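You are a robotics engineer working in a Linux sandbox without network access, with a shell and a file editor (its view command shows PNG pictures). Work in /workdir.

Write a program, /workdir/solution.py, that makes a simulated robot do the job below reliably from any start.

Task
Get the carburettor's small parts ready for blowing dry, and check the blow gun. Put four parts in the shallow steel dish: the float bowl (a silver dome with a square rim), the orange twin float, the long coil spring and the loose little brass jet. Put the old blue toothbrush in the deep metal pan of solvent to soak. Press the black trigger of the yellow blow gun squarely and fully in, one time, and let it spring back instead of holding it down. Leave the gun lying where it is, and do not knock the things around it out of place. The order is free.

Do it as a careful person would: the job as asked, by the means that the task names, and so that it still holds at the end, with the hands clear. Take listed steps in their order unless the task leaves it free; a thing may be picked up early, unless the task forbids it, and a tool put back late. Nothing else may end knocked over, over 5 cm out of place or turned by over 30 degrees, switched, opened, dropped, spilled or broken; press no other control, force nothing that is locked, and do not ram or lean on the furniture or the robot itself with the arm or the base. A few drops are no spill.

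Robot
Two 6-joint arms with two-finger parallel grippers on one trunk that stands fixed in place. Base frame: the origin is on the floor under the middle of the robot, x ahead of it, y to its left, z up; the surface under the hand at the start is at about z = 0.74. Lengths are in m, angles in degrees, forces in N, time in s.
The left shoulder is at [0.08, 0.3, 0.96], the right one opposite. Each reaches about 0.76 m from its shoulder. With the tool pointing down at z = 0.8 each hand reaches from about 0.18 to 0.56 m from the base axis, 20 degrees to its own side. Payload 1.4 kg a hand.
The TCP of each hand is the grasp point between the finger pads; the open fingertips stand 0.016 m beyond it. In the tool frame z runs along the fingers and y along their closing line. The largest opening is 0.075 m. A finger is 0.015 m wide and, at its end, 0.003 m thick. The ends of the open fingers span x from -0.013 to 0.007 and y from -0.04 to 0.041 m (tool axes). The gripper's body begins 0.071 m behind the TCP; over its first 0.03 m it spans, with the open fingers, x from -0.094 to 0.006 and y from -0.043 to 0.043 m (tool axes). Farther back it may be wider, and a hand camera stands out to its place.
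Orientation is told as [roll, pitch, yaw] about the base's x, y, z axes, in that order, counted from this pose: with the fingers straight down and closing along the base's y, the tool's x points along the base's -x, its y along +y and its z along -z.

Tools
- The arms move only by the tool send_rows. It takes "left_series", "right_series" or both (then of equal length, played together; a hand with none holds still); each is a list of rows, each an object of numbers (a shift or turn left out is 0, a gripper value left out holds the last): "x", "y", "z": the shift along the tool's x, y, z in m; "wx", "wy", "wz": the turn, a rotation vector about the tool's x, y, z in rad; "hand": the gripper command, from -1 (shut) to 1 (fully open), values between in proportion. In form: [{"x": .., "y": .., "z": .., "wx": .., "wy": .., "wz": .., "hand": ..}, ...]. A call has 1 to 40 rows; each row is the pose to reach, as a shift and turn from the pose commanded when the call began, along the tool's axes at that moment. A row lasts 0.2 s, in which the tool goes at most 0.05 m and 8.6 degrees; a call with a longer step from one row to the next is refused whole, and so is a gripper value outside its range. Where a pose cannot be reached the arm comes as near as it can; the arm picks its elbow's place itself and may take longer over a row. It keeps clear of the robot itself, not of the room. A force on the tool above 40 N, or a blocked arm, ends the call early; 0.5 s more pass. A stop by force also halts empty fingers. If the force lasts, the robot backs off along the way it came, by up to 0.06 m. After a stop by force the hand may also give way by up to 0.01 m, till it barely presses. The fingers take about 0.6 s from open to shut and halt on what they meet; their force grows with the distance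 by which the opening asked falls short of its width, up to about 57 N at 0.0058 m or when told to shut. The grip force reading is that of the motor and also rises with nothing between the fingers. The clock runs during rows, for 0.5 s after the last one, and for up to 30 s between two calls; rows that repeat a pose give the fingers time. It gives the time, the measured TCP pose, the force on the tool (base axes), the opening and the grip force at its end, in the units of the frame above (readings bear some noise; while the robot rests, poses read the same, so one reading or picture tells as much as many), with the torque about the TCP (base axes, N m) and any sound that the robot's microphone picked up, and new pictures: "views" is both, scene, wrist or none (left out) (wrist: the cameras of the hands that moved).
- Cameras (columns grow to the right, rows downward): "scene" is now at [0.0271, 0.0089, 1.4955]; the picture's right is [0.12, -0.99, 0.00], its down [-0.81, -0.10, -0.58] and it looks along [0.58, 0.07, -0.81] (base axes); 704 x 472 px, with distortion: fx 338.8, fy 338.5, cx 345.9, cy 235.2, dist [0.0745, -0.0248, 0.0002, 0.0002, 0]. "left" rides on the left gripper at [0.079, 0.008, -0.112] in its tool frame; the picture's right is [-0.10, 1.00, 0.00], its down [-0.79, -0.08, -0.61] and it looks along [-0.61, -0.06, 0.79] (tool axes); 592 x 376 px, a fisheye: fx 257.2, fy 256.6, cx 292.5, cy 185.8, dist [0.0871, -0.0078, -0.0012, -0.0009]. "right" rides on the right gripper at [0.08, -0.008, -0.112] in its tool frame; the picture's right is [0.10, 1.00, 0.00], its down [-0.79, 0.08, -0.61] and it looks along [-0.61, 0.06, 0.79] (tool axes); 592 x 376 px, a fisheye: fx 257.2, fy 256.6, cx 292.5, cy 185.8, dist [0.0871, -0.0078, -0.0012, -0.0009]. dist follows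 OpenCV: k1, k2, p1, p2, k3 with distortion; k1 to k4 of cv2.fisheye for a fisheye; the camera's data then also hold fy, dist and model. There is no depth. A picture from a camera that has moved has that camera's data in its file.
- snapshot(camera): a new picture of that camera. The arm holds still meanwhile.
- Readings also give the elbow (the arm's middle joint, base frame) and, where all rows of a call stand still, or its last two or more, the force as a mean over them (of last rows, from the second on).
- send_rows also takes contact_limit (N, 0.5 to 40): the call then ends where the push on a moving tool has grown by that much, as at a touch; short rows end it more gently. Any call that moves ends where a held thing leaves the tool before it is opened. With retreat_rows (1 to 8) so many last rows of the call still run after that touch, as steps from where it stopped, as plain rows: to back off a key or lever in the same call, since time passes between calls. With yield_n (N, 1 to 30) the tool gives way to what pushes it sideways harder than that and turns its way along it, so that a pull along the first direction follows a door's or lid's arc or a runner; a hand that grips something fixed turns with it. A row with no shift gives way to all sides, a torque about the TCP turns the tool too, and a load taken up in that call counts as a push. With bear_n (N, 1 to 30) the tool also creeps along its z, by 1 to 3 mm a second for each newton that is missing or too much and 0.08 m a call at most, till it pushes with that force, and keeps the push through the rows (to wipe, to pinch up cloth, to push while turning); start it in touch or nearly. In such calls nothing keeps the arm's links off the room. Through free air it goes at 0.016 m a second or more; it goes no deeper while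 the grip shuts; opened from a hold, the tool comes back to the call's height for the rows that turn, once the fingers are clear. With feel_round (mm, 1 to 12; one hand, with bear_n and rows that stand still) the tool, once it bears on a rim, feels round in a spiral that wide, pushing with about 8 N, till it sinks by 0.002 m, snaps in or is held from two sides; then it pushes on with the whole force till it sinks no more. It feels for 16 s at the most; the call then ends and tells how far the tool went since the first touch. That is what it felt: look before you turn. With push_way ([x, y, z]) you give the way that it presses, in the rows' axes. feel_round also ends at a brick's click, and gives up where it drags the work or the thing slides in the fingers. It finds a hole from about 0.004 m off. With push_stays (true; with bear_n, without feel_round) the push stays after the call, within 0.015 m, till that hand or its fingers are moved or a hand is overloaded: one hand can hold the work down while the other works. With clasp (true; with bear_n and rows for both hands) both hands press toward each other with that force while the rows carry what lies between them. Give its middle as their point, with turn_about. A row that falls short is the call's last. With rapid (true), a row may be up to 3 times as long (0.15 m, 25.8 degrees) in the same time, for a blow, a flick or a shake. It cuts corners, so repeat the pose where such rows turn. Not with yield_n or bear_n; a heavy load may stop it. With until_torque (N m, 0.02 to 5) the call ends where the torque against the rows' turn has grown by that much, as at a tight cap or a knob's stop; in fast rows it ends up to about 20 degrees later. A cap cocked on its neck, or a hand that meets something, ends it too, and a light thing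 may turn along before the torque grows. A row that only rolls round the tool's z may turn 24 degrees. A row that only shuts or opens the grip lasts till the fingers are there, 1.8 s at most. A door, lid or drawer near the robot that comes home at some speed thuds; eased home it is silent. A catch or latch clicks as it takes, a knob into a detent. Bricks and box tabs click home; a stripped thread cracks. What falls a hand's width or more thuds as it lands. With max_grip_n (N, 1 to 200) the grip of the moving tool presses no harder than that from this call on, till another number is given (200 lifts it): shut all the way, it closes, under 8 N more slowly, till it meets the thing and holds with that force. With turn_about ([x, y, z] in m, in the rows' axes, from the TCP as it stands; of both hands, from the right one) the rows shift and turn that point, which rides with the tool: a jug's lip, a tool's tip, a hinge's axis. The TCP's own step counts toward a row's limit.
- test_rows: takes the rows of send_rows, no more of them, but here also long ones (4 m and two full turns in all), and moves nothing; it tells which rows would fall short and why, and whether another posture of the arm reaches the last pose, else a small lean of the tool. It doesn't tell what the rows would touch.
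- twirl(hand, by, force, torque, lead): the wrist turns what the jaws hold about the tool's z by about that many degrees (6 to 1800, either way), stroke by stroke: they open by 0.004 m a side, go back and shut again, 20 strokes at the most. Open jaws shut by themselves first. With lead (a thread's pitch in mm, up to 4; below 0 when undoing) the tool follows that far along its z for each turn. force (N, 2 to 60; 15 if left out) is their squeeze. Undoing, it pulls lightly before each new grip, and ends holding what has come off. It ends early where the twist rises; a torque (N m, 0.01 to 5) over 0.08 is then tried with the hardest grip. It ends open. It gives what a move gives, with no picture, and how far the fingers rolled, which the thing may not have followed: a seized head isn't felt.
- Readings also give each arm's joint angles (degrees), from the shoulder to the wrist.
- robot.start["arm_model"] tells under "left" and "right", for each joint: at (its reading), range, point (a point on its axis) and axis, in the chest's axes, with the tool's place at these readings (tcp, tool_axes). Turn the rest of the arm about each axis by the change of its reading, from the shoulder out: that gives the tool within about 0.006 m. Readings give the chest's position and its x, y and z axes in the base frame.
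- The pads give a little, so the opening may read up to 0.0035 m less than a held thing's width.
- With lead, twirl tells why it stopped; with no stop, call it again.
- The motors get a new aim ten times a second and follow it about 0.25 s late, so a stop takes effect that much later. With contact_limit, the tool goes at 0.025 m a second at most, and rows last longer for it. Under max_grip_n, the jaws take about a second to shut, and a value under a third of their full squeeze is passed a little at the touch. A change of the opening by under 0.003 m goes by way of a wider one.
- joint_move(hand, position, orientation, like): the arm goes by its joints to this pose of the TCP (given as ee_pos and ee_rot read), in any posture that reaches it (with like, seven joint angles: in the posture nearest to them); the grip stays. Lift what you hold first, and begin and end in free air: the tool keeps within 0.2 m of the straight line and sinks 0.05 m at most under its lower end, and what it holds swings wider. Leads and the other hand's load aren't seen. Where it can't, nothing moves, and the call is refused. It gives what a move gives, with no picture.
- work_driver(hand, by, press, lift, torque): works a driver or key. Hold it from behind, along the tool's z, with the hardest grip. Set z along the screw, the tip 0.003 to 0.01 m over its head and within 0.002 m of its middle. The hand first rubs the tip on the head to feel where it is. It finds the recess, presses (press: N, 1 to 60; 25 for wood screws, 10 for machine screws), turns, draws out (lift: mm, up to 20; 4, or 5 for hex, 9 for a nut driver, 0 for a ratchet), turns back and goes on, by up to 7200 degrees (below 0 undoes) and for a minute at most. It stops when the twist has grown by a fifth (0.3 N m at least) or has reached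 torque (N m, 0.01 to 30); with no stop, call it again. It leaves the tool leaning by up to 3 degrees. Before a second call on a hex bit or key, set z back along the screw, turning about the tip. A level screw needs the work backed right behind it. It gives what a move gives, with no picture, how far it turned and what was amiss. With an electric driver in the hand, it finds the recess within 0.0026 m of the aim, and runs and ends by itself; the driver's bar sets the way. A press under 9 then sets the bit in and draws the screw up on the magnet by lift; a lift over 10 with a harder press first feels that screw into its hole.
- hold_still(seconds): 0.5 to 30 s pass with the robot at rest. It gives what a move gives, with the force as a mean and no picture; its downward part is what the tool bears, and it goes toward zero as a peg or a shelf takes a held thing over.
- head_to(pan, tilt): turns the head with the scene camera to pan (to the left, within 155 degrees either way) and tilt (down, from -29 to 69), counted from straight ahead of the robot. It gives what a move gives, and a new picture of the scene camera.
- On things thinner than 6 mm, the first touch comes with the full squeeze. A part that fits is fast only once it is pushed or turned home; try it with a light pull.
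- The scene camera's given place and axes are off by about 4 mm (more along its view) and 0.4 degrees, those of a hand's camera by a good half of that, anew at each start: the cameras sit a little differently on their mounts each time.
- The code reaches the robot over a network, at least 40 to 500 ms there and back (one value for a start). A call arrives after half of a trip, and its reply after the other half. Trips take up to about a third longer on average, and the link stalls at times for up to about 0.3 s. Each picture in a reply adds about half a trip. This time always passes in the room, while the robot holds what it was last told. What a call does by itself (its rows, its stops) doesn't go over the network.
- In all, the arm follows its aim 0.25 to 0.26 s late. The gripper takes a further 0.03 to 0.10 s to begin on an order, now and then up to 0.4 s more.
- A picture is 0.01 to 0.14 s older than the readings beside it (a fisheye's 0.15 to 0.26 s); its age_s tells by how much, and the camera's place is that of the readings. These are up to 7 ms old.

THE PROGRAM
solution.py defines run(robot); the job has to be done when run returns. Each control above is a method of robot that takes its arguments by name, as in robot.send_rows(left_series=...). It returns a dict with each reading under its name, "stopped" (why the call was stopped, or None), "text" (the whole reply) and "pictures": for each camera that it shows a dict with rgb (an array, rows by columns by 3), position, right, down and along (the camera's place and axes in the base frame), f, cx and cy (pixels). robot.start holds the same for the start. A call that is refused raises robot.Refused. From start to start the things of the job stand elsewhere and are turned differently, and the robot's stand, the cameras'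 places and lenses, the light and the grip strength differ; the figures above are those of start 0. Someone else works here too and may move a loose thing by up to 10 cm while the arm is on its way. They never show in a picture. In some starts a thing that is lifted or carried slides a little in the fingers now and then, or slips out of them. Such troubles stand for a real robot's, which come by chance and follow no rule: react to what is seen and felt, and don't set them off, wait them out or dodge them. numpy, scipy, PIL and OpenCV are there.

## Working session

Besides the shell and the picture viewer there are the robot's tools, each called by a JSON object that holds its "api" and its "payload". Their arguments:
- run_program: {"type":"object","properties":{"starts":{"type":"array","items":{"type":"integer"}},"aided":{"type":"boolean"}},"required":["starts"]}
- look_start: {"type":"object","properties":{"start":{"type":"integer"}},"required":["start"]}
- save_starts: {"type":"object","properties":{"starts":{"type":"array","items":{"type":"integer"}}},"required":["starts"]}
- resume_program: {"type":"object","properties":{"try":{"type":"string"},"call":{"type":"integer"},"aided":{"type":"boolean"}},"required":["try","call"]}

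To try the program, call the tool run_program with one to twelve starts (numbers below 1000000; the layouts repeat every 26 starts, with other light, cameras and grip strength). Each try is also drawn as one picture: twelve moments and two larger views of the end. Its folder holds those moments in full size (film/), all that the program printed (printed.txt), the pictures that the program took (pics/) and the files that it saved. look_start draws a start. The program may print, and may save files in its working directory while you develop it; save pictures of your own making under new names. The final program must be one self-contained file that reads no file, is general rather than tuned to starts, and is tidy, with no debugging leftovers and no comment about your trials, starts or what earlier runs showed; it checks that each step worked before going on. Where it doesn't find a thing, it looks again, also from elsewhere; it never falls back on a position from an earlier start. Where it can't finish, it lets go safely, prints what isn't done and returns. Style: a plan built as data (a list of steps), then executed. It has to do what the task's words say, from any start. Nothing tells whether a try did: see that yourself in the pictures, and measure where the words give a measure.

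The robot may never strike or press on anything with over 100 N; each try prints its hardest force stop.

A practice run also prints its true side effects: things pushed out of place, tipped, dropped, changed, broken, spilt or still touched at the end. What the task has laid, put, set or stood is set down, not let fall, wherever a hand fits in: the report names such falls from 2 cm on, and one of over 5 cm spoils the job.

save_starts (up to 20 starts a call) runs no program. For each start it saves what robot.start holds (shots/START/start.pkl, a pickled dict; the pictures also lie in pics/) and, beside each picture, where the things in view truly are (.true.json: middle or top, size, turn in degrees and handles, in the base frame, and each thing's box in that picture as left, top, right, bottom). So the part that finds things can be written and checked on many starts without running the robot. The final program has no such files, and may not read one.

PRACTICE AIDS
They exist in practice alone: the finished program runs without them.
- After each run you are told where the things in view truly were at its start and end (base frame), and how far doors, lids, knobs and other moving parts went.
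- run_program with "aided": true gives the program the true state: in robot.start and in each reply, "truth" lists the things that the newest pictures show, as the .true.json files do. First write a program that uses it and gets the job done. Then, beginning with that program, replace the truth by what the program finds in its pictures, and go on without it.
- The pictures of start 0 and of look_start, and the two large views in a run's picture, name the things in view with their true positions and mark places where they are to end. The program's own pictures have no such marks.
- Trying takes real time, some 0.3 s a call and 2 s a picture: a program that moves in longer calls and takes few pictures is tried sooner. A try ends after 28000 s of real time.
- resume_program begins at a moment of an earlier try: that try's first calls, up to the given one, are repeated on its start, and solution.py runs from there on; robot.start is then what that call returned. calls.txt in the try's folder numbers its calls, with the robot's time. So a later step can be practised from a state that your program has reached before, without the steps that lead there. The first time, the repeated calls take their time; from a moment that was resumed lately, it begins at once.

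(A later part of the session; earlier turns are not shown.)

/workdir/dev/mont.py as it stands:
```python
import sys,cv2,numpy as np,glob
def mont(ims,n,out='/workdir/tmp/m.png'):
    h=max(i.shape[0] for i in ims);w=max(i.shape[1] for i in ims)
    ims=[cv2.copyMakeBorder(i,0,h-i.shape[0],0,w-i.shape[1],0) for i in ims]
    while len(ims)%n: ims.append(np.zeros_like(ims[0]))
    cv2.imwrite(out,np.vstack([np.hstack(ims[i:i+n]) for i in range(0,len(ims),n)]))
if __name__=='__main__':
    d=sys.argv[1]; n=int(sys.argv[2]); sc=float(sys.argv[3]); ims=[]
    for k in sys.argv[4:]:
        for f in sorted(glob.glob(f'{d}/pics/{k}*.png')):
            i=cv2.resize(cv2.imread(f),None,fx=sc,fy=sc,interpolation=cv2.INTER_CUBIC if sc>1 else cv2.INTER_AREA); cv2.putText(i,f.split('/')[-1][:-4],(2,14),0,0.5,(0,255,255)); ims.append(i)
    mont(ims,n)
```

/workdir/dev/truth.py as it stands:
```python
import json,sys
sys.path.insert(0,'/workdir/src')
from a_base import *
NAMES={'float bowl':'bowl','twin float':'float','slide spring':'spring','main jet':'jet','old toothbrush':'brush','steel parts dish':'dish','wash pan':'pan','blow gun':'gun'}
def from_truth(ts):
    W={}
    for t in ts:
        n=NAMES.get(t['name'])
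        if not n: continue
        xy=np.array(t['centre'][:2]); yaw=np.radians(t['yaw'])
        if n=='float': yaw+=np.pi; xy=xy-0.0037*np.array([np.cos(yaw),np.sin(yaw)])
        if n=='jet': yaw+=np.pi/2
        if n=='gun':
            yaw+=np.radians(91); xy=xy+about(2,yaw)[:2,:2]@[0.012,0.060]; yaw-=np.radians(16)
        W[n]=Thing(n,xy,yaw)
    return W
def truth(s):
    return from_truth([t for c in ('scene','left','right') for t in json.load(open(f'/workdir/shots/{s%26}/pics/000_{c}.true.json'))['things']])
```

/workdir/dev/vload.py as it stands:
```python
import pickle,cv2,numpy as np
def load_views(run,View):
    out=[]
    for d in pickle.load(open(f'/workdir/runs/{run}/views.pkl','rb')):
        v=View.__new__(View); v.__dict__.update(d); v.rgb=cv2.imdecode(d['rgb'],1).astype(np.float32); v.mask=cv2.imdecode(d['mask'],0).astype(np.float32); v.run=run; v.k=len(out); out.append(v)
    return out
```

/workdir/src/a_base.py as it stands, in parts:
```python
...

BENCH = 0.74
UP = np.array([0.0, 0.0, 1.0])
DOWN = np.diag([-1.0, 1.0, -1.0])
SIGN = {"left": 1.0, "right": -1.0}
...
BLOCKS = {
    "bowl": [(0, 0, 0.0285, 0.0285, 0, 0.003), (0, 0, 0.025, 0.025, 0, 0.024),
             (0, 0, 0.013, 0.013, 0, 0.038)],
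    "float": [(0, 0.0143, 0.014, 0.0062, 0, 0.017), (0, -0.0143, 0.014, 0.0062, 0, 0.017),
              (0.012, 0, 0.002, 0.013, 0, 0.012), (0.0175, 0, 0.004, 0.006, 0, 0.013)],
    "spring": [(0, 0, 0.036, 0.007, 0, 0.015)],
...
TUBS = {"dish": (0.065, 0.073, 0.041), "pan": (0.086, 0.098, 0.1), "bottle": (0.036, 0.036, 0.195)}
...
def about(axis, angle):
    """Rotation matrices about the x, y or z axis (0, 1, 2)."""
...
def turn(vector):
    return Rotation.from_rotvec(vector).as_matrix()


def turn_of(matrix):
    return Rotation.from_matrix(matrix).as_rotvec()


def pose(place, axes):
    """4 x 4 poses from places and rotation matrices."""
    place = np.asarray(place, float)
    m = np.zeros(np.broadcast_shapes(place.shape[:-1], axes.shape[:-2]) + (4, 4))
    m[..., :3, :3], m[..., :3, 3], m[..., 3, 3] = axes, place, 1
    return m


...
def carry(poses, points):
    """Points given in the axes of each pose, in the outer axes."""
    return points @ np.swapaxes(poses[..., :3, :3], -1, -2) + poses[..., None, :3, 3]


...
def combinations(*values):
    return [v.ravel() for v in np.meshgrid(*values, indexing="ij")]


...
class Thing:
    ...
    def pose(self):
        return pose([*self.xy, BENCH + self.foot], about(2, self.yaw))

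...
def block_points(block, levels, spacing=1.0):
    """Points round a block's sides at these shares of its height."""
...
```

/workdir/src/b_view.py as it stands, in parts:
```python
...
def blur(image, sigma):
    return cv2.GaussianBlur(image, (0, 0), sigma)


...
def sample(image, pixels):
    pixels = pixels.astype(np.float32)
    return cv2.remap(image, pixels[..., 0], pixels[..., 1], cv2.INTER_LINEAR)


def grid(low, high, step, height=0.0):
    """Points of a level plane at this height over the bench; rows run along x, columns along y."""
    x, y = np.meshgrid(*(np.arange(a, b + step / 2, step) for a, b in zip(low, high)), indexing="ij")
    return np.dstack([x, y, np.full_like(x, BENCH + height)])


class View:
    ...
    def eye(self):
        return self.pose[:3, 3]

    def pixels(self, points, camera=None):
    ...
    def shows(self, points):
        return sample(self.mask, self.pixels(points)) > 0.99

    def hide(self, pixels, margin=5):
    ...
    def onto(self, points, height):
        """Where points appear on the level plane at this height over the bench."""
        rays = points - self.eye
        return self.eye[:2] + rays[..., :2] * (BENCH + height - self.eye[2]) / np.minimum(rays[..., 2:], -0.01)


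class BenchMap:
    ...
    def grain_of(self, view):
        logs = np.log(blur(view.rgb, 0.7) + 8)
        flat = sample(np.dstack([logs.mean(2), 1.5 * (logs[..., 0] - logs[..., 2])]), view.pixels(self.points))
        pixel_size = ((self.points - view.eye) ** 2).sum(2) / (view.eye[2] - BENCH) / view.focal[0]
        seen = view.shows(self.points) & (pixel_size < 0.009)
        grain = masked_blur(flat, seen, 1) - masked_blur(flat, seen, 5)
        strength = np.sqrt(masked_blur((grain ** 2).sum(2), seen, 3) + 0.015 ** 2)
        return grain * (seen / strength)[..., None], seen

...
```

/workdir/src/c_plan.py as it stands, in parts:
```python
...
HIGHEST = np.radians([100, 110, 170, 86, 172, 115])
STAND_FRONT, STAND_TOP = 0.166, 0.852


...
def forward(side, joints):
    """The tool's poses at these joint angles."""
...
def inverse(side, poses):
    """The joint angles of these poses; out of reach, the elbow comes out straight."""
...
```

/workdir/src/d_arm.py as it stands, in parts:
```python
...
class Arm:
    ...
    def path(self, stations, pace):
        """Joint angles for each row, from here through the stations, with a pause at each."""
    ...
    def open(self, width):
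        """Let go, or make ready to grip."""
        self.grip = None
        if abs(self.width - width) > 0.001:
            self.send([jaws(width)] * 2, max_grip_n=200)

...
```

```bash
cd /workdir/dev; cat > data.py <<'E'
import sys,glob,os
sys.path[:0]=['/workdir/src','/workdir/dev']
from truth import *
from b_view import *
from vload import load_views
from mont import mont
def runs(pat='00[78]'): return sorted(os.path.basename(os.path.dirname(p)) for p in glob.glob(f'/workdir/runs/{pat}*/views.pkl'))
def views(run):
    V=load_views(run,View)
    for v in V: v.T=from_truth(v.truth.values()); v.Z={NAMES[t['name']]:t['centre'][2] for t in v.truth.values() if t['name'] in NAMES}
    return V
def crop(v,xy,half,h,n=160,gain=1):
    P=grid(np.array(xy)-half,np.array(xy)+half,2*half/(n-1),h)[::-1,::-1]
    return np.ascontiguousarray(np.clip(sample(v.rgb,v.pixels(P))*gain,0,255).astype(np.uint8)[...,::-1])
E
cat > c1.py <<'E'
from data import *
H={'bowl':(.05,.003),'float':(.035,.012),'spring':(.048,.008),'jet':(.025,.004),'brush':(.11,.006),'gun':(.11,.018)}
R=[views(r) for r in runs()]; ims=[]
for n in sys.argv[1:]:
    rows=[[],[],[]]
    for V in R:
        ap=[v for v in V if v.tag==n and 'approach' in v.where]
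        for row,v in zip(rows,[V[2]]+(ap[-2:] if len(ap)>1 else [V[2]]*2)):
            row.append(crop(v,v.T[n].xy,*H[n],n=150))
    ims+=sum(rows,[])
mont(ims,len(R))
E
python3 c1.py bowl float; cp ../tmp/m.png ../tmp/m1.png; python3 c1.py spring jet;  cp ../tmp/m.png ../tmp/m2.png; python3 c1.py brush gun
```

```text
(no output)
```

View /workdir/tmp/m1.png

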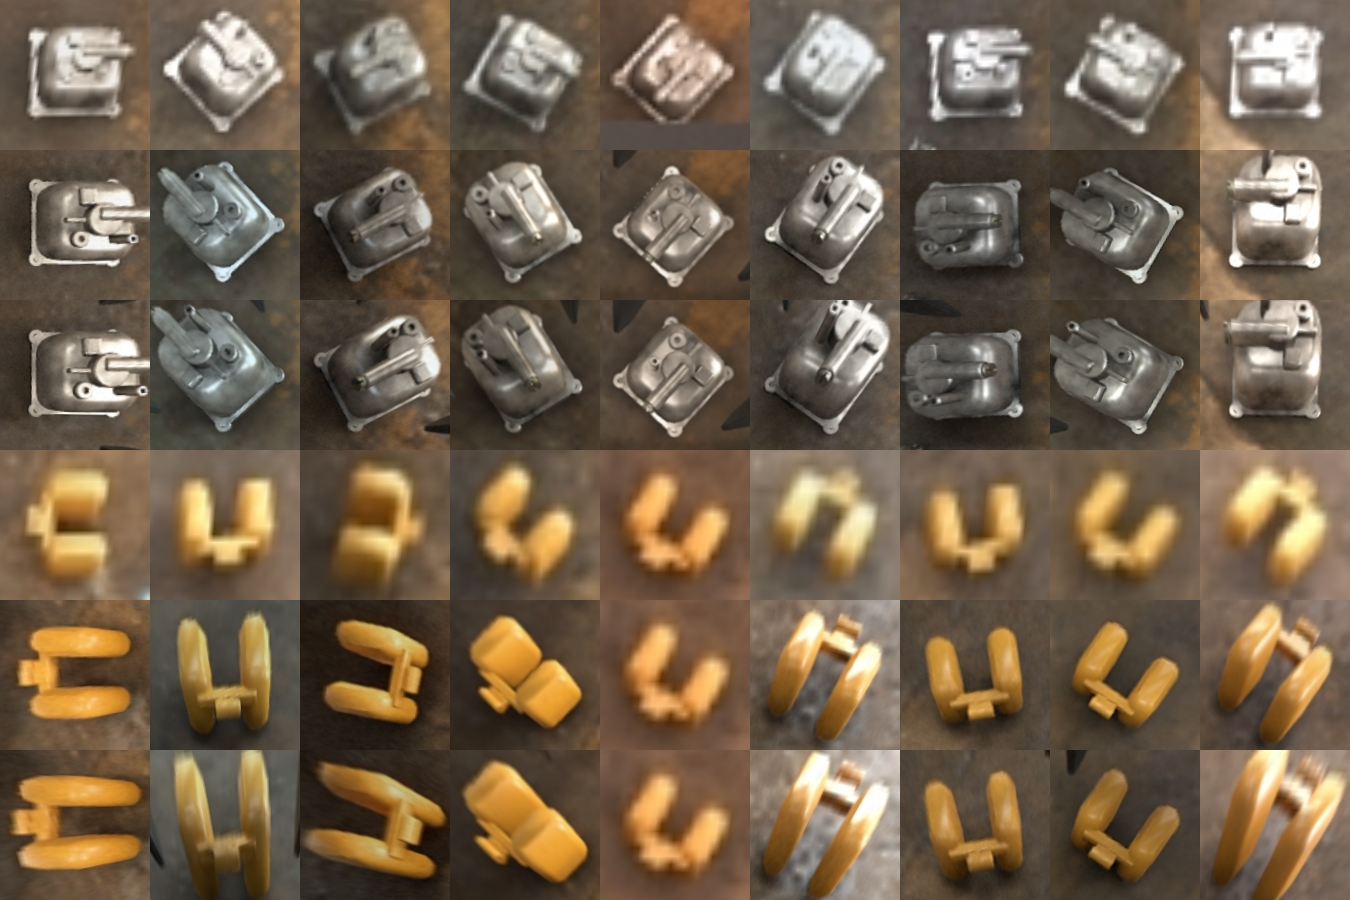

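View /workdir/tmp/m2.png

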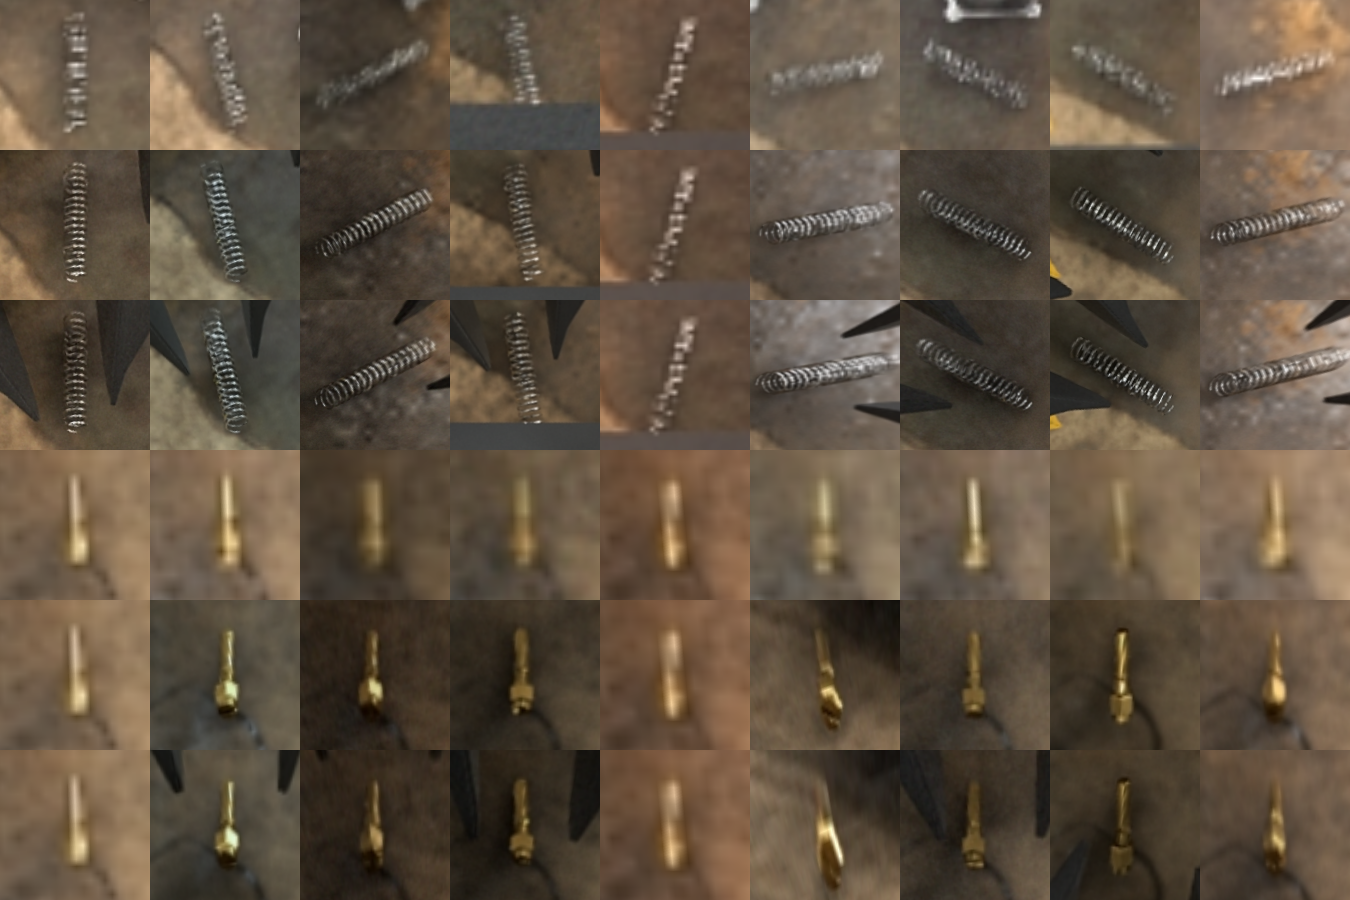

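View /workdir/tmp/m.png

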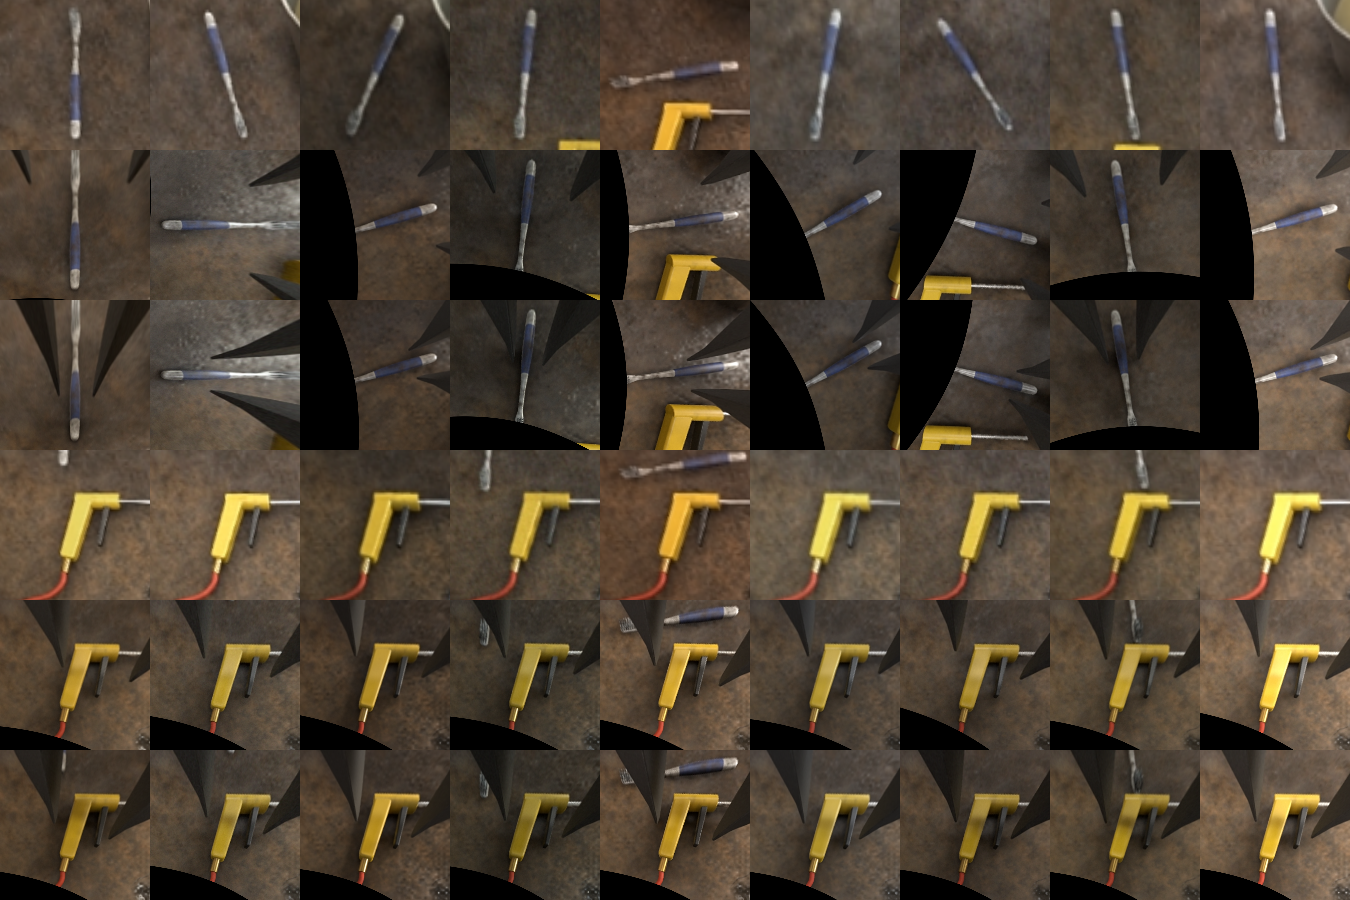

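```bash
cd /workdir/dev; cat > c2.py <<'E'
from data import *
R=[views(r) for r in runs()]; rows=[[] for _ in range(7)]
for V in R:
    def g(tag,w,k=0):
        a=[v for v in V if v.tag==tag and w in v.where]; return a[k] if a else V[2]
    for row,(v,n) in zip(rows,[(V[2],'dish'),(g('bowl','bring_over'),'dish'),(g('spring','bring_over'),'dish'),(g('jet','look_at',-1),'dish'),(V[-1],'dish'),(g('brush','bring_over'),'pan'),(g('brush','look_at',-1),'pan')]):
        row.append(crop(v,v.T[n].xy,*((.095,.041) if n=='dish' else (.125,.1)),n=150))
mont(sum(rows,[]),len(R))
E
python3 c2.py
```

```text
(no output)
```

View /workdir/tmp/m.png

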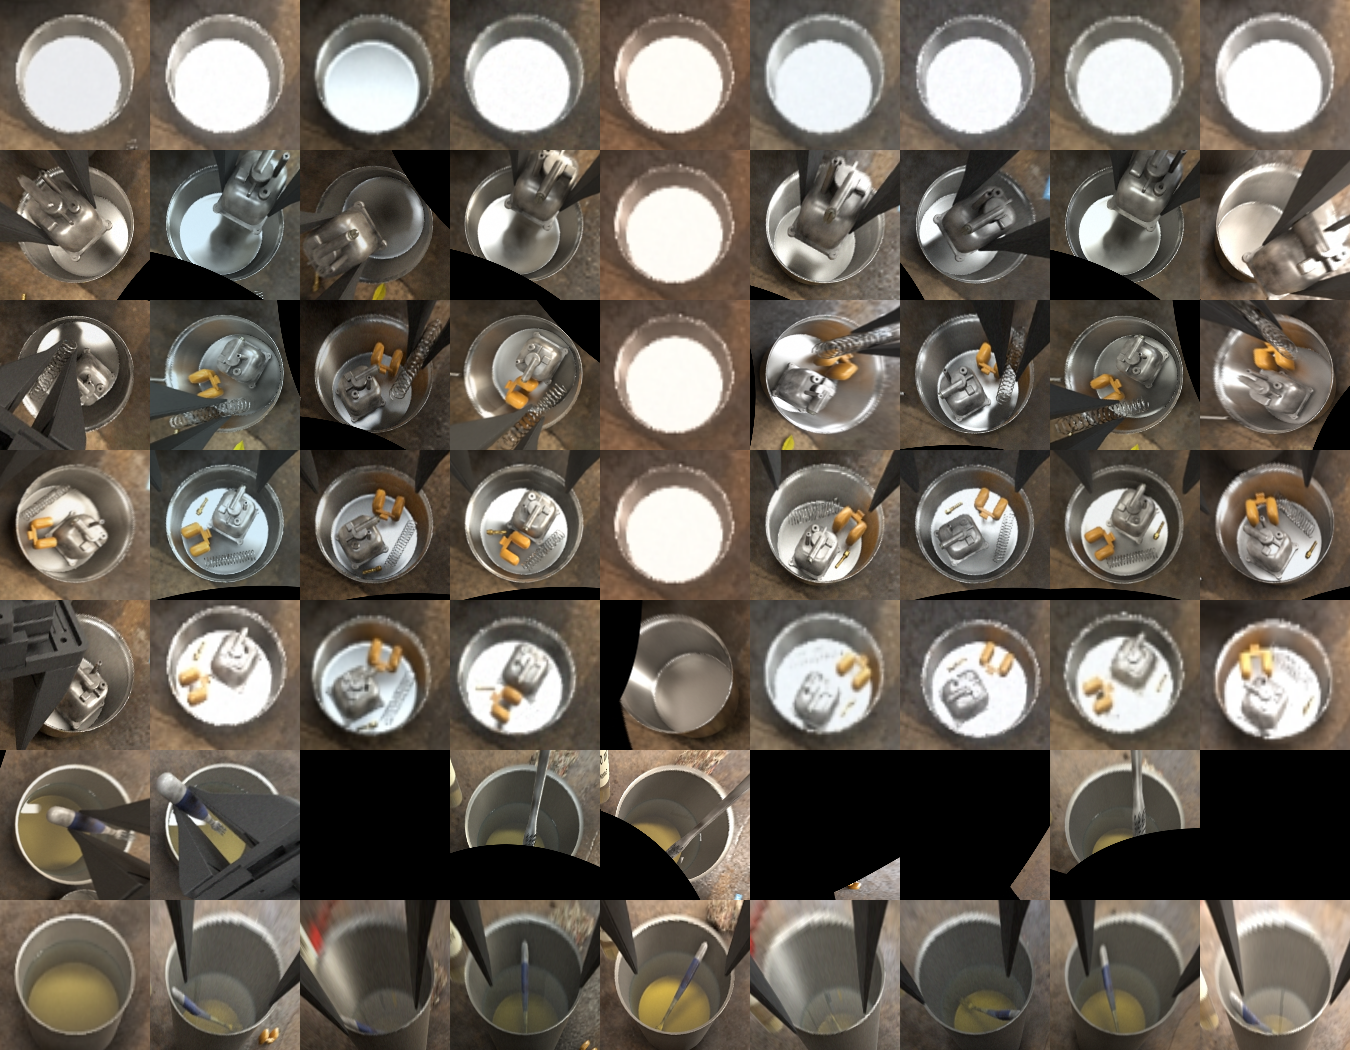

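```bash
cd /workdir/dev; cat > e1.py <<'E'
from data import *
from c_plan import *
import pickle
from scipy.optimize import least_squares
for run in runs():
    V=views(run); L=pickle.load(open(f'../runs/{run}/log.pkl','rb'))
    for side in SIGN:
        Q=[];T=[];tag=[]
        for v in V:
            if getattr(v,'side',0)==side and v.matched:
                r=[l[2] for l in L[:v.call] if side+'_ee_pos' in l[2]][-1]
                Q.append(inverse(side,pose(r[side+'_ee_pos'],Rotation.from_euler('xyz',r[side+'_ee_rot'],degrees=True).as_matrix()@DOWN)));T.append(v.tool);tag.append(v.tag)
        if len(Q)<8: continue
        Q=np.array(Q);T=np.array(T)
        def res(x):
            P=forward(side,Q+x[:6]); P=pose(P[:,:3,3]+x[6:9],turn(x[9:12])@P[:,:3,:3])
            return np.c_[(P-T)[:,:3,3]*1000,np.degrees(turn_of(P[:,:3,:3]@np.swapaxes(T[:,:3,:3],1,2)))*4]
        o=[]
        for m in ([0]*6+[1]*6,[1]*9+[0]*3):
            x=least_squares(lambda x:np.r_[res(x*m).ravel(),x],np.zeros(12),loss='soft_l1').x*m; r=res(x)
            o.append(f"pos {np.sqrt((r[:,:3]**2).sum(1).mean()):.1f}/{np.linalg.norm(r[:,:3],axis=1).max():.1f} rot {np.sqrt((r[:,3:]**2).sum(1).mean())/4:.2f}")
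        print(run,side,len(Q),*o,np.round(np.degrees(x[:6]),1),np.round(x[6:9]*1000))
E
python3 e1.py
```

```text
007_start11 left 12 pos 6.4/9.4 rot 1.22 pos 1.5/3.3 rot 0.42 [-0.3  1.7 -1.8 -4.3 -1.3  2.7] [-24.   9.   5.]
007_start11 right 27 pos 4.3/10.8 rot 1.55 pos 4.0/11.0 rot 1.41 [ 0.6  0.   0.2 -1.6  0.9 -1.2] [-3. -1.  1.]
008_start0 left 16 pos 3.1/5.8 rot 0.48 pos 2.2/3.1 rot 0.45 [-0.2 -1.   1.   0.5 -0.1  0. ] [ 5. -3. -5.]
008_start0 right 29 pos 7.4/14.8 rot 1.59 pos 2.3/4.4 rot 0.42 [-0.2  0.3 -0.4  4.7 -1.3 -3.7] [20. -2. -6.]
008_start16 left 12 pos 2.3/4.0 rot 0.40 pos 2.2/3.8 rot 0.36 [ 0.2  0.6  1.6 -3.  -0.3 -0.6] [-1.  4. 14.]
008_start16 right 33 pos 3.6/8.2 rot 0.95 pos 2.5/7.2 rot 0.63 [ 0.2 -0.1  0.6  1.   0.6 -1.3] [ 7.  2. -1.]
008_start17 left 15 pos 3.2/5.0 rot 0.93 pos 1.7/3.0 rot 0.28 [ 0.3  0.1 -0.2  1.1  0.4  3.1] [ 6.  5. -3.]
008_start17 right 27 pos 2.9/7.2 rot 0.91 pos 1.7/3.3 rot 0.41 [ 0.6 -0.   0.4  0.9  3.2  0.7] [ 7.  6. -0.]
008_start2 left 9 pos 3.3/6.3 rot 0.48 pos 1.3/2.0 rot 0.33 [ 0.5  0.7 -0.8  2.   0.6 -1.2] [ 7.  2. -1.]
008_start4 left 21 pos 7.0/11.4 rot 1.76 pos 2.5/4.9 rot 0.48 [0.2 0.3 1.2 0.5 0.7 2.6] [9. 2. 5.]
008_start4 right 26 pos 3.8/7.0 rot 0.93 pos 1.9/3.3 rot 0.36 [-0.6 -0.1  0.5  1.3 -1.3 -1. ] [ 8.  0. -1.]
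008_start5 left 15 pos 3.7/5.2 rot 3.24 pos 1.9/3.2 rot 0.52 [ 0.7  0.6 -0.3 -0.1  2.1 -4.6] [-0. -3.  2.]
008_start5 right 31 pos 2.1/4.8 rot 0.37 pos 1.7/4.0 rot 0.37 [ 0.3  0.1  0.8 -1.4  1.  -0.9] [0. 1. 2.]
008_start8 left 15 pos 3.3/5.5 rot 0.72 pos 1.9/3.1 rot 0.42 [-0.1  0.3 -0.   0.7 -0.6 -0.3] [4. 3. 0.]
008_start8 right 26 pos 3.3/5.7 rot 0.81 pos 2.8/5.7 rot 0.57 [ 0.   0.8 -0.8 -0.2  0.  -3. ] [-3. -0. -1.]
008_start9 left 21 pos 5.4/11.0 rot 1.29 pos 2.2/4.3 rot 0.54 [ 0.2 -0.4  1.2  1.   0.7 -2. ] [ 9. -2. -1.]
008_start9 right 24 pos 1.9/4.2 rot 0.48 pos 1.6/3.7 rot 0.46 [ 0.4  0.1 -0.1  0.4  0.7 -0.3] [ 3. -1. -0.]
```

```bash
cd /workdir/dev; cat > s1.py <<'E'
from data import *
S={}
for run in runs():
  for v in views(run):
    if not (v.k==2 or 'approach' in v.where): continue
    lg=np.log(blur(v.rgb,.7)+8); F=np.dstack([lg.mean(2),lg[...,1]-lg[...,2],lg[...,0]-lg[...,1]])
    P=grid((.2,-.4),(.8,.4),.004); ok=v.shows(P); B=sample(F,v.pixels(P))[ok]; ref=np.median(B,0)
    k='hand' if v.fisheye else 'head'
    S.setdefault((k,'ref'),[]).append(ref[None]); S.setdefault((k,'bench'),[]).append(B[::20]-ref)
    for n,b in (('gun',0),('float',0),('jet',0),('brush',0),('bowl',1),('spring',0)):
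        if v.fisheye and v.tag!=n: continue
        x,y,l,w,a,h=BLOCKS[n][b]; A,Bb=combinations(np.linspace(-l,l,9)*.7,np.linspace(-w,w,5)*.5)
        Q=carry(v.T[n].pose,np.column_stack([A+x,Bb+y,0*A+h*.6]))[None]
        S.setdefault((k,n),[]).append(np.median(sample(F,v.pixels(Q))[0]-ref,0)[None])
    for t in v.truth.values():
        if t['name'] in('fallen leaf','sweet wrapper') and not v.fisheye and t['centre'][0]>.2: S.setdefault((k,t['name'][-4:]+str(t.get('yaw'))),[]).append(sample(F,v.pixels(np.array([[t['centre']]])))[0]-ref)
for k in sorted(S): print(k,*[np.round(np.percentile(np.vstack(S[k])[:,c],[3,25,50,75,97]),2) for c in range(3)])
E
python3 s1.py | tr -s ' '
```

```text
('hand', 'bench') [-0.78 -0.22 -0. 0.23 0.72] [-0.11 -0.04 -0. 0.05 0.27] [-0.1 -0.03 -0. 0.03 0.11]
('hand', 'bowl') [0.05 0.15 0.24 0.38 0.46] [-0.14 -0.13 -0.12 -0.09 -0.06] [-0.13 -0.12 -0.11 -0.09 -0.06]
('hand', 'brush') [-0.13 -0.01 0.12 0.23 0.31] [-0.4 -0.38 -0.35 -0.28 -0.2 ] [-0.17 -0.15 -0.14 -0.12 -0.1 ]
('hand', 'float') [-0.29 0.07 0.33 0.5 0.66] [0.55 0.58 0.63 0.73 1. ] [0.16 0.2 0.23 0.26 0.43]
('hand', 'gun') [-0.3 -0.09 0.1 0.19 0.43] [0.54 0.77 0.86 0.95 1.1 ] [0.01 0.05 0.06 0.08 0.11]
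('hand', 'jet') [-0.34 -0.17 -0.02 0.07 0.13] [0.25 0.31 0.34 0.36 0.42] [0.04 0.07 0.08 0.09 0.13]
('hand', 'ref') [4.12 4.31 4.5 4.65 5.02] [0.08 0.13 0.16 0.18 0.23] [0.04 0.1 0.13 0.15 0.19]
('hand', 'spring') [-0.37 -0.22 -0.16 -0.05 0.07] [-0.12 -0.09 -0.07 -0.06 -0.04] [-0.11 -0.1 -0.08 -0.06 -0.04]
('head', 'bench') [-0.63 -0.2 -0. 0.19 0.73] [-0.15 -0.04 -0. 0.05 0.22] [-0.13 -0.03 0. 0.02 0.08]
('head', 'bowl') [0.63 0.65 0.7 0.75 0.8 ] [-0.15 -0.14 -0.13 -0.12 -0.12] [-0.14 -0.13 -0.12 -0.12 -0.11]
('head', 'brush') [-0.06 0.02 0.03 0.11 0.16] [-0.37 -0.37 -0.36 -0.34 -0.33] [-0.17 -0.16 -0.15 -0.15 -0.15]
('head', 'float') [0.34 0.46 0.51 0.57 0.65] [0.25 0.34 0.38 0.46 0.58] [-0.01 0.06 0.08 0.12 0.2 ]
('head', 'gun') [0.43 0.54 0.56 0.58 0.65] [0.53 0.57 0.75 0.81 0.86] [-0.13 -0.05 0. 0.02 0.03]
('head', 'jet') [0.18 0.24 0.27 0.31 0.4 ] [0.06 0.12 0.14 0.18 0.21] [-0.02 -0.01 -0. 0.02 0.03]
('head', 'leaf-125.0') [0.51 0.52 0.53 0.53 0.54] [0.49 0.51 0.58 0.65 0.7 ] [-0.07 0. 0.06 0.1 0.12]
('head', 'leaf153.0') [0.34 0.42 0.43 0.43 0.5 ] [0.73 0.92 0.94 0.98 0.99] [-0.12 -0.08 -0.07 -0.07 -0.06]
('head', 'pperNone') [0.84 0.85 0.89 0.93 0.98] [-0.26 -0.24 -0.23 -0.2 -0.18] [-0.31 -0.3 -0.28 -0.27 -0.26]
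('head', 'ref') [4.29 4.56 4.57 4.64 4.74] [0.12 0.15 0.18 0.19 0.22] [0.11 0.13 0.15 0.16 0.23]
('head', 'spring') [0.12 0.15 0.17 0.25 0.32] [-0.11 -0.09 -0.08 -0.08 -0.06] [-0.11 -0.09 -0.08 -0.07 -0.05]
```

```bash
cd /workdir; cat > src/e_find.py <<'E'
from c_plan import *

# ---------------------------------------------------------------- finding things

def ramp(value, zero, one):
    return np.clip((value - zero) / (one - zero), 0, 1)


@dataclass
class Looks:
    """How a thing is told from the bench."""
    colour: object  # from brightness, yellowness and redness beyond the bench's: 1 on the thing, 0 off it
    coloured: slice  # the blocks that have this colour
    outline: float  # the outline's share of the score
    level: float  # the height at which the thing is looked for
    symmetry: int  # degrees after which it looks the same again
    least: float  # the lowest score that counts


LOOKS = {
    "pan": Looks(lambda b, y, r: ramp(r, 0, -0.1), np.s_[:], 0.85, 0.1, 0, 0.3),
    "dish": Looks(lambda b, y, r: ramp(y + r, 0, -0.25), np.s_[:], 0.75, 0.041, 0, 0.3),
    "bottle": Looks(lambda b, y, r: ramp(y + r, -0.6, -1), np.s_[:], 0.1, 0.193, 0, 0.4),
    "gun": Looks(lambda b, y, r: ramp(y, 0.2, 0.5), np.s_[:2], 0.3, 0.012, 360, 0.4),
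    "brush": Looks(lambda b, y, r: ramp(y - 0.5 * r, -0.08, -0.22), np.s_[:1], 0.5, 0.005, 360, 0.3),
    "bowl": Looks(lambda b, y, r: ramp(0.4 * y + r - 0.05 * b, 0, -0.2), np.s_[:], 0.6, 0.003, 90, 0.3),
    "float": Looks(lambda b, y, r: ramp(y + 0.2 * b, 0.15, 0.5), np.s_[:], 0.3, 0.009, 360, 0.4),
    "spring": Looks(None, np.s_[:], 0, 0.008, 180, 0.2),
    "jet": Looks(lambda b, y, r: ramp(y - r, -0.05, 0.3) * ramp(y, 0.8, 0.55), np.s_[:], 0.4, 0.003, 360, 0.3),
}
WORK_LOW, WORK_HIGH = np.array([0.17, -0.5]), np.array([0.96, 0.46])


def shapes(name):
    """A thing's convex pieces as points in its own axes; a vessel is its rim, the bottle its cap."""
    if name in TUBS:
        radius = 0.018 if name == "bottle" else TUBS[name][1]
        return [about(2, np.linspace(0, 2 * np.pi, 60)) @ [radius, 0, LOOKS[name].level]]
    pieces = []
    for x, y, length, width, angle, height in BLOCKS[name]:
        bevel = 0.25 * min(height, 2 * width, 2 * length)
        pieces.append(np.vstack([block_points((x, y, length, width, angle, height), (0.27, 0.73)),
                                 block_points((x, y, length - bevel, width - bevel, angle, height), (0, 1))]))
    return pieces


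def directions(dx, dy):
    """The lie of an edge as two channels that do not tell its bright side from its dark one."""
    return np.dstack([dx * dx - dy * dy, 2 * dx * dy]) / (dx * dx + dy * dy + 1e-12)[..., None]


class Search:
    """The search for one kind of thing in one view, on that view drawn as from above."""

    def __init__(self, view, name, foot):
        self.view, self.name, self.foot, self.looks = view, name, foot, LOOKS[name]
        self.level, self.pieces = foot + self.looks.level, shapes(name)
        red, green, blue = np.moveaxis(np.log(blur(view.rgb, 0.6) + 8), 2, 0)
        tones = np.dstack([(red + green + blue) / 3, green - blue, red - green])
        self.slopes = np.dstack(np.gradient(tones[..., 0] + (name in ("gun", "float", "jet")) * tones[..., 1])[::-1])
        bench = grid(WORK_LOW, WORK_HIGH, 0.01)
        usual = sample(np.dstack([tones, np.linalg.norm(self.slopes, axis=2)]), view.pixels(bench))[view.shows(bench)]
        usual = np.median(usual, axis=0) if len(usual) else np.ones(4, np.float32)
        self.tones, self.faint = tones - usual[:3], 2.5 * usual[3]

    def stencils(self, xy, yaw, step, half):
        """The thing's coloured part, a band round it and its outline, as they would show at this place."""
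        whole, coloured = np.zeros((2, 2 * half + 1, 2 * half + 1), np.uint8)
        hulls = [(self.view.onto(carry(Thing(self.name, xy, yaw, self.foot).pose, piece), self.level) - xy) / step + half
                 for piece in self.pieces]
        for canvas, some in ((whole, hulls), (coloured, hulls[self.looks.coloured])):
            for hull in some:
                cv2.fillConvexPoly(canvas, cv2.convexHull(np.int32(16 * hull[:, ::-1])), 1, shift=4)
        band = (cv2.distanceTransform(1 - coloured, cv2.DIST_L2, 3) < 0.0065 / step) & (coloured == 0)
        dx, dy = np.gradient(blur(whole.astype(np.float32), max(0.0007 / step, 0.7)))
        line = np.hypot(dx, dy)
        return np.float32(coloured), np.float32(band), line, directions(dx, dy) * line[..., None]

    def scores(self, low, high, step, yaws):
        """Places between low and high, and how well the thing fits each with each of these turns."""
        middle = (low + high) / 2
        if (high - low).max() > 0.1:
            middle = self.view.eye[:2]
        reach = max(np.abs(self.view.onto(carry(Thing(self.name, middle, yaw, self.foot).pose, np.vstack(self.pieces)),
                                          self.level) - middle).max() for yaw in yaws)
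        half = int(min(reach + 0.008, 0.12) / step)
        points = grid(low - half * step, high + half * step, step, self.level)
        pixels, seen = self.view.pixels(points), np.float32(self.view.shows(points))
        slopes = sample(self.slopes, pixels)
        steepness = (slopes ** 2).sum(2)
        strength = seen * steepness / (steepness + (self.faint * (1 if self.looks.colour else 1.6)) ** 2)
        edges = np.float32(directions(*((np.gradient(pixels, axis=k) * slopes).sum(2) for k in (0, 1))) * strength[..., None])
        if self.looks.colour:
            sign = np.float32(self.looks.colour(*np.moveaxis(sample(self.tones, pixels), 2, 0)) * seen)

        def mean(image, stencil, weight):
            in_sight = np.maximum(cv2.matchTemplate(seen, weight, cv2.TM_CCORR), 0.5 * weight.sum() + 1e-6)
            return cv2.matchTemplate(image, stencil, cv2.TM_CCORR) / in_sight

        scores = []
        for yaw in yaws:
            if not self.looks.colour:
                # A spring shows by its coils: edges that cross its length.
                sign = (strength + edges @ np.float32([np.cos(2 * yaw), np.sin(2 * yaw)])) / 2
            inside, band, line, lie = self.stencils(middle, yaw, step, half)
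            scores.append((1 - self.looks.outline) * (mean(sign, inside, inside) - mean(sign, band, band))
                          + self.looks.outline * mean(edges, lie, line))
        return points[half:-half, half:-half, :2], np.array(scores)

    def turns(self):
        return np.radians(np.arange(0, max(self.looks.symmetry, 1), 10 if self.name in ("brush", "spring") else 15))

    def refined(self, xy):
        """The best fit of the thing within a centimetre or two of this place."""
        yaws = self.turns()
        for reach, step, spread in ((0.018, 0.0015, 0.2), (0.005, 0.001, 0.05), (0.003, 0.0006, 0)):
            places, scores = self.scores(xy - reach, xy + reach, step, yaws)
            k, i, j = np.unravel_index(scores.argmax(), scores.shape)
            xy, yaw = places[i, j], yaws[k]
            yaws = yaw + np.linspace(-spread, spread, 7 if self.looks.symmetry else 1)
        return Thing(self.name, xy, yaw, self.foot, scores.max())

    def candidates(self, low, high, count):
        places, scores = self.scores(low, high, 0.002, self.turns())
        scores = scores.max(0)
        peaks = scores == cv2.dilate(scores, np.ones((21, 21)))
        return [self.refined(xy) for xy in places[peaks][np.argsort(-scores[peaks])[:count]]]
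E
python3 - <<'E'
s=open('/workdir/src/b_view.py').read()
s=s.replace('''        return sample(self.mask, self.pixels(points)) > 0.99
''','''        """Which points are in the picture, sharp enough, and not behind the hand or the robot's stand."""
        rays = points - self.eye
        pixel_size = (rays ** 2).sum(-1) / np.maximum(-rays[..., 2], 1e-3) / self.focal[0]
        past_stand = np.minimum(points[..., 0], self.onto(points, STAND_TOP - BENCH)[..., 0]) > STAND_FRONT + 0.004
        return (sample(self.mask, self.pixels(points)) > 0.99) & (pixel_size < 0.009) & past_stand
''')
s=s.replace('''        pixel_size = ((self.points - view.eye) ** 2).sum(2) / (view.eye[2] - BENCH) / view.focal[0]
        seen = view.shows(self.points) & (pixel_size < 0.009)
''','''        seen = view.shows(self.points)
''')
open('/workdir/src/b_view.py','w').write(s)
s=open('/workdir/src/c_plan.py').read().replace('STAND_FRONT, STAND_TOP = 0.166, 0.852\n','')
open('/workdir/src/c_plan.py','w').write(s)
s=open('/workdir/src/a_base.py').read().replace('BENCH = 0.74\n','BENCH = 0.74\nSTAND_FRONT, STAND_TOP = 0.166, 0.852\n')
open('/workdir/src/a_base.py','w').write(s)
E
cat > dev/f1.py <<'E'
from data import *
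from e_find import *
import time,pickle
from multiprocessing import Pool
cv2.setNumThreads(1)
def err(t,T):
    p=np.radians(LOOKS[t.name].symmetry) or 1e-9
    return np.linalg.norm(t.xy-T.xy)*1000,abs(np.degrees((t.yaw-T.yaw+p/2)%p-p/2))
def one(run):
    out=[]
    for v in views(run):
        for n in sys.argv[1].split(','):
            if n=='bottle': v.T[n]=Thing(n,v.T['dish'].xy+[.42,.28]) if 'dish' in v.T else None
            if v.k==2: kind='head'
            elif 'approach' in v.where and v.tag==n: kind='close'
            elif 'locate' in v.where and n!='bottle': kind='survey'
            elif 'bring_over' in v.where and n==('pan' if v.tag=='brush' else 'dish'): kind='close'
            else: continue
            if len(sys.argv)>2 and kind not in sys.argv[2]: continue
            T=v.T[n]
            vis=v.shows(carry(T.pose,np.vstack(shapes(n)))[None]).mean()>.45 and not(n in BLOCKS and min(np.linalg.norm(T.xy-v.T[k].xy) for k in ('dish','pan'))<.07)
            t0=time.time(); S=Search(v,n,0)
            C=S.candidates(*((T.xy-.13,T.xy+.13) if kind=='close' else (WORK_LOW,WORK_HIGH)),5)
            good=[c for c in C if err(c,T)[0]<20]; bad=[c for c in C if err(c,T)[0]>(45 if n not in('brush','gun') else 110)]
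            g=max(good,key=lambda c:c.score) if good else None; b=max(bad,key=lambda c:c.score) if bad else Thing(n,np.zeros(2))
            top=max(C,key=lambda c:c.score)
            out.append((n,kind,run,v.k,vis,g.score if g else 0,*(err(g,T) if g else (99,0)),b.score,np.round(b.xy-v.T['dish'].xy,2),top is g,time.time()-t0))
    return out
if __name__=='__main__':
    R=sum(Pool(2).map(one,runs(os.environ.get('R','00[78]'))),[])
    for key in sorted({r[:2] for r in R}):
        A=[r for r in R if r[:2]==key]; Vs=[r for r in A if r[4]]
        pc=lambda k,A,q:np.round(np.percentile([r[k] for r in A],q),2 if k in(5,8) else 1) if A else ''
        print(*key,len(Vs),'score',pc(5,Vs,[0,10,50]),'mm',pc(6,Vs,[50,100]),'deg',pc(7,Vs,[50,100]),'false',pc(8,A,[50,90,100]),max(A,key=lambda r:r[8])[9],'t',pc(11,A,50),'MISS',[(r[2][4:],r[3]) for r in Vs if not r[10]][:6])
E
cd dev; export OMP_NUM_THREADS=1 OPENBLAS_NUM_THREADS=1; time python3 f1.py pan,dish,bottle,gun,brush,bowl,float,spring,jet
```

```text
bottle head 9 score [0.54 0.55 0.57] mm [ 8.7 10.8] deg [0. 0.] false [0.06 0.37 0.38] [-0.33  0.43] t 0.2 MISS []
bowl close 22 score [0.31 0.41 0.51] mm [1.8 3.3] deg [0.1 5. ] false [0.18 0.26 0.27] [ 0.02 -0.06] t 0.9 MISS []
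bowl head 9 score [0.56 0.56 0.59] mm [1.7 2.7] deg [1.  1.2] false [0.3  0.35 0.5 ] [-0.15  0.56] t 0.9 MISS []
bowl survey 2 score [0.62 0.63 0.65] mm [2.2 2.2] deg [0.5 0.9] false [0.34 0.42 0.53] [-0.15  0.55] t 1.2 MISS []
brush close 28 score [0.33 0.51 0.66] mm [2.3 5.5] deg [0.1 1.2] false [0.19 0.39 0.39] [-0.15  0.39] t 3.6 MISS []
brush head 9 score [0.68 0.7  0.72] mm [2.1 2.6] deg [0.8 2. ] false [0.33 0.37 0.37] [-0.26  0.03] t 4.6 MISS []
brush survey 0 score  mm  deg  false [0.39 0.44 0.49] [-0.11  0.47] t 4.7 MISS []
dish close 32 score [0.29 0.39 0.47] mm [3.  6.8] deg [0. 0.] false [0.14 0.24 0.31] [-0.06  0.12] t 0.3 MISS []
dish head 9 score [0.57 0.57 0.6 ] mm [4.7 6. ] deg [0. 0.] false [0.22 0.25 0.25] [0.36 0.06] t 0.5 MISS []
dish survey 12 score [0.47 0.52 0.58] mm [3.3 4.8] deg [0. 0.] false [0.22 0.29 0.36] [0.33 0.25] t 0.5 MISS []
float close 18 score [0.46 0.54 0.71] mm [3.1 6.1] deg [  0.9 175.7] false [0.09 0.15 0.18] [ 0.14 -0.13] t 1.1 MISS []
float head 9 score [0.44 0.5  0.58] mm [3.4 6.5] deg [0.9 3.7] false [0.37 0.45 0.45] [-0.21 -0.07] t 1.4 MISS []
float survey 1 score [0.52 0.52 0.52] mm [4.9 4.9] deg [62.9 62.9] false [0.41 0.46 0.64] [0.   0.22] t 1.5 MISS []
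gun close 18 score [0.75 0.75 0.77] mm [1.4 3.2] deg [0. 0.] false [0. 0. 0.] [-0.35  0.08] t 3.2 MISS []
gun head 9 score [0.61 0.61 0.64] mm [2.8 5.9] deg [1. 2.] false [0.19 0.24 0.3 ] [-0.15  0.02] t 4.4 MISS []
gun survey 22 score [0.39 0.57 0.64] mm [2.1 5.5] deg [1.8 4.9] false [0.22 0.25 0.27] [-0.03  0.16] t 4.2 MISS []
jet close 15 score [0.36 0.39 0.49] mm [1.  1.7] deg [  1. 168.] false [0.42 0.46 0.47] [-0.19 -0.08] t 0.7 MISS [('start4', 42), ('start4', 43), ('start9', 43)]
jet head 9 score [0.   0.   0.41] mm [ 1.4 99. ] deg [1.  1.9] false [0.46 0.49 0.53] [-0.02  0.24] t 1.1 MISS [('start11', 2), ('start0', 2), ('start16', 2), ('start17', 2), ('start2', 2), ('start4', 2)]
jet survey 22 score [0.   0.49 0.55] mm [ 1.3 99. ] deg [2.9 8.6] false [0.52 0.6  0.63] [0.02 0.24] t 1.2 MISS [('start16', 34), ('start16', 42), ('start2', 15), ('start4', 32), ('start8', 27), ('start8', 35)]
pan close 4 score [0.44 0.48 0.61] mm [4.1 9. ] deg [0. 0.] false [0.13 0.19 0.27] [0.05 0.01] t 0.5 MISS []
pan head 9 score [0.69 0.69 0.7 ] mm [5.8 6.5] deg [0. 0.] false [0.25 0.27 0.27] [-0.13  0.13] t 0.7 MISS []
pan survey 0 score  mm  deg  false [0.22 0.28 0.34] [ 0.23 -0.44] t 0.6 MISS []
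spring close 16 score [0.19 0.21 0.35] mm [ 3.1 15. ] deg [0.8 1.8] false [0.07 0.15 0.22] [-0.05 -0.02] t 0.9 MISS []
spring head 9 score [0. 0. 0.] mm [99. 99.] deg [0. 0.] false [0.26 0.29 0.29] [ 0.17 -0.18] t 1.4 MISS [('start11', 2), ('start0', 2), ('start16', 2), ('start17', 2), ('start2', 2), ('start4', 2)]
spring survey 8 score [0.   0.14 0.34] mm [ 3.5 99. ] deg [1.4 3.3] false [0.19 0.24 0.28] [-0.1   0.31] t 1.4 MISS [('start8', 27), ('start9', 33)]
real	6m51.350s
user	12m39.650s
sys	0m1.991s
```

```bash
cd /workdir/dev; cat > c3.py <<'E'
from data import *
from e_find import *
def over(v,t,T=None,n=168,m=1.5):
    P=v.pixels(carry(t.pose,np.vstack(shapes(t.name)))); c=(P.min(0)+P.max(0))/2; r=np.ptp(P,axis=0).max()*m/2; k=n/2/r
    im=cv2.warpAffine(v.rgb,np.array([[k,0,n/2-k*c[0]],[0,k,n/2-k*c[1]]]),(n,n),flags=cv2.INTER_CUBIC).clip(0,255).astype(np.uint8)[...,::-1].copy()
    for th,col in ((T,(0,0,255)),(t,(0,255,0))):
        if th and (th is T or t.score):
            for p in shapes(t.name): cv2.polylines(im,[cv2.convexHull(np.int32((v.pixels(carry(th.pose,p))-c)*k+n/2))],True,col)
    cv2.putText(im,f'{v.run[9:]}/{v.k} {t.score:.2f}',(2,12),0,.4,(255,255,255)); return im
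if __name__=='__main__':
    rows=[[] for _ in range(6)]
    for run in runs():
        V=views(run)
        if not any(v.tag=='spring' for v in V): continue
        g=lambda tag,w,k=0:[v for v in V if v.tag==tag and w in v.where][k]
        for row,(v,n) in zip(rows,[(g('float','approach',-2),'float'),(g('float','approach',-1),'float'),(g('spring','bring_over'),'dish'),(V[2],'pan')]):
            t=Search(v,n,0).refined(v.T[n].xy); row.append(over(v,t,v.T[n],m=1.2)); print(n,np.round((t.xy-v.T[n].xy)*1000),end=' ')
        print()
        for row,v in zip(rows[4:],[g('spring','locate',-1),g('spring','approach',-2)]):
            t=Search(v,'spring',0).refined(v.T['spring'].xy); im=over(v,v.T['spring']); cv2.putText(im,f'{t.score:.2f}',(2,26),0,.4,(0,255,255)); row.append(im)
    mont(sum(rows,[]),len(rows[0]))
E
python3 c3.py
```

```text
float [1. 2.] float [1. 2.] dish [ 2. -1.] pan [-3.  4.] 
float [ 6. -0.] float [6. 0.] dish [4. 1.] pan [-4.  3.] 
float [3. 3.] float [3. 4.] dish [2. 5.] pan [-5.  4.] 
float [3. 1.] float [2. 1.] dish [4. 4.] pan [-3.  5.] Traceback (most recent call last):
  File "/workdir/dev/c3.py", line 19, in <module>
    for row,v in zip(rows[4:],[g('spring','locate',-1),g('spring','approach',-2)]):
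                               ~^^^^^^^^^^^^^^^^^^^^^^
  File "/workdir/dev/c3.py", line 15, in <lambda>
    g=lambda tag,w,k=0:[v for v in V if v.tag==tag and w in v.where][k]
                       ~~~~~~~~~~~~~~~~~~~~~~~~~~~~~~~~~~~~~~~~~~~~~^^^
IndexError: list index out of range
```

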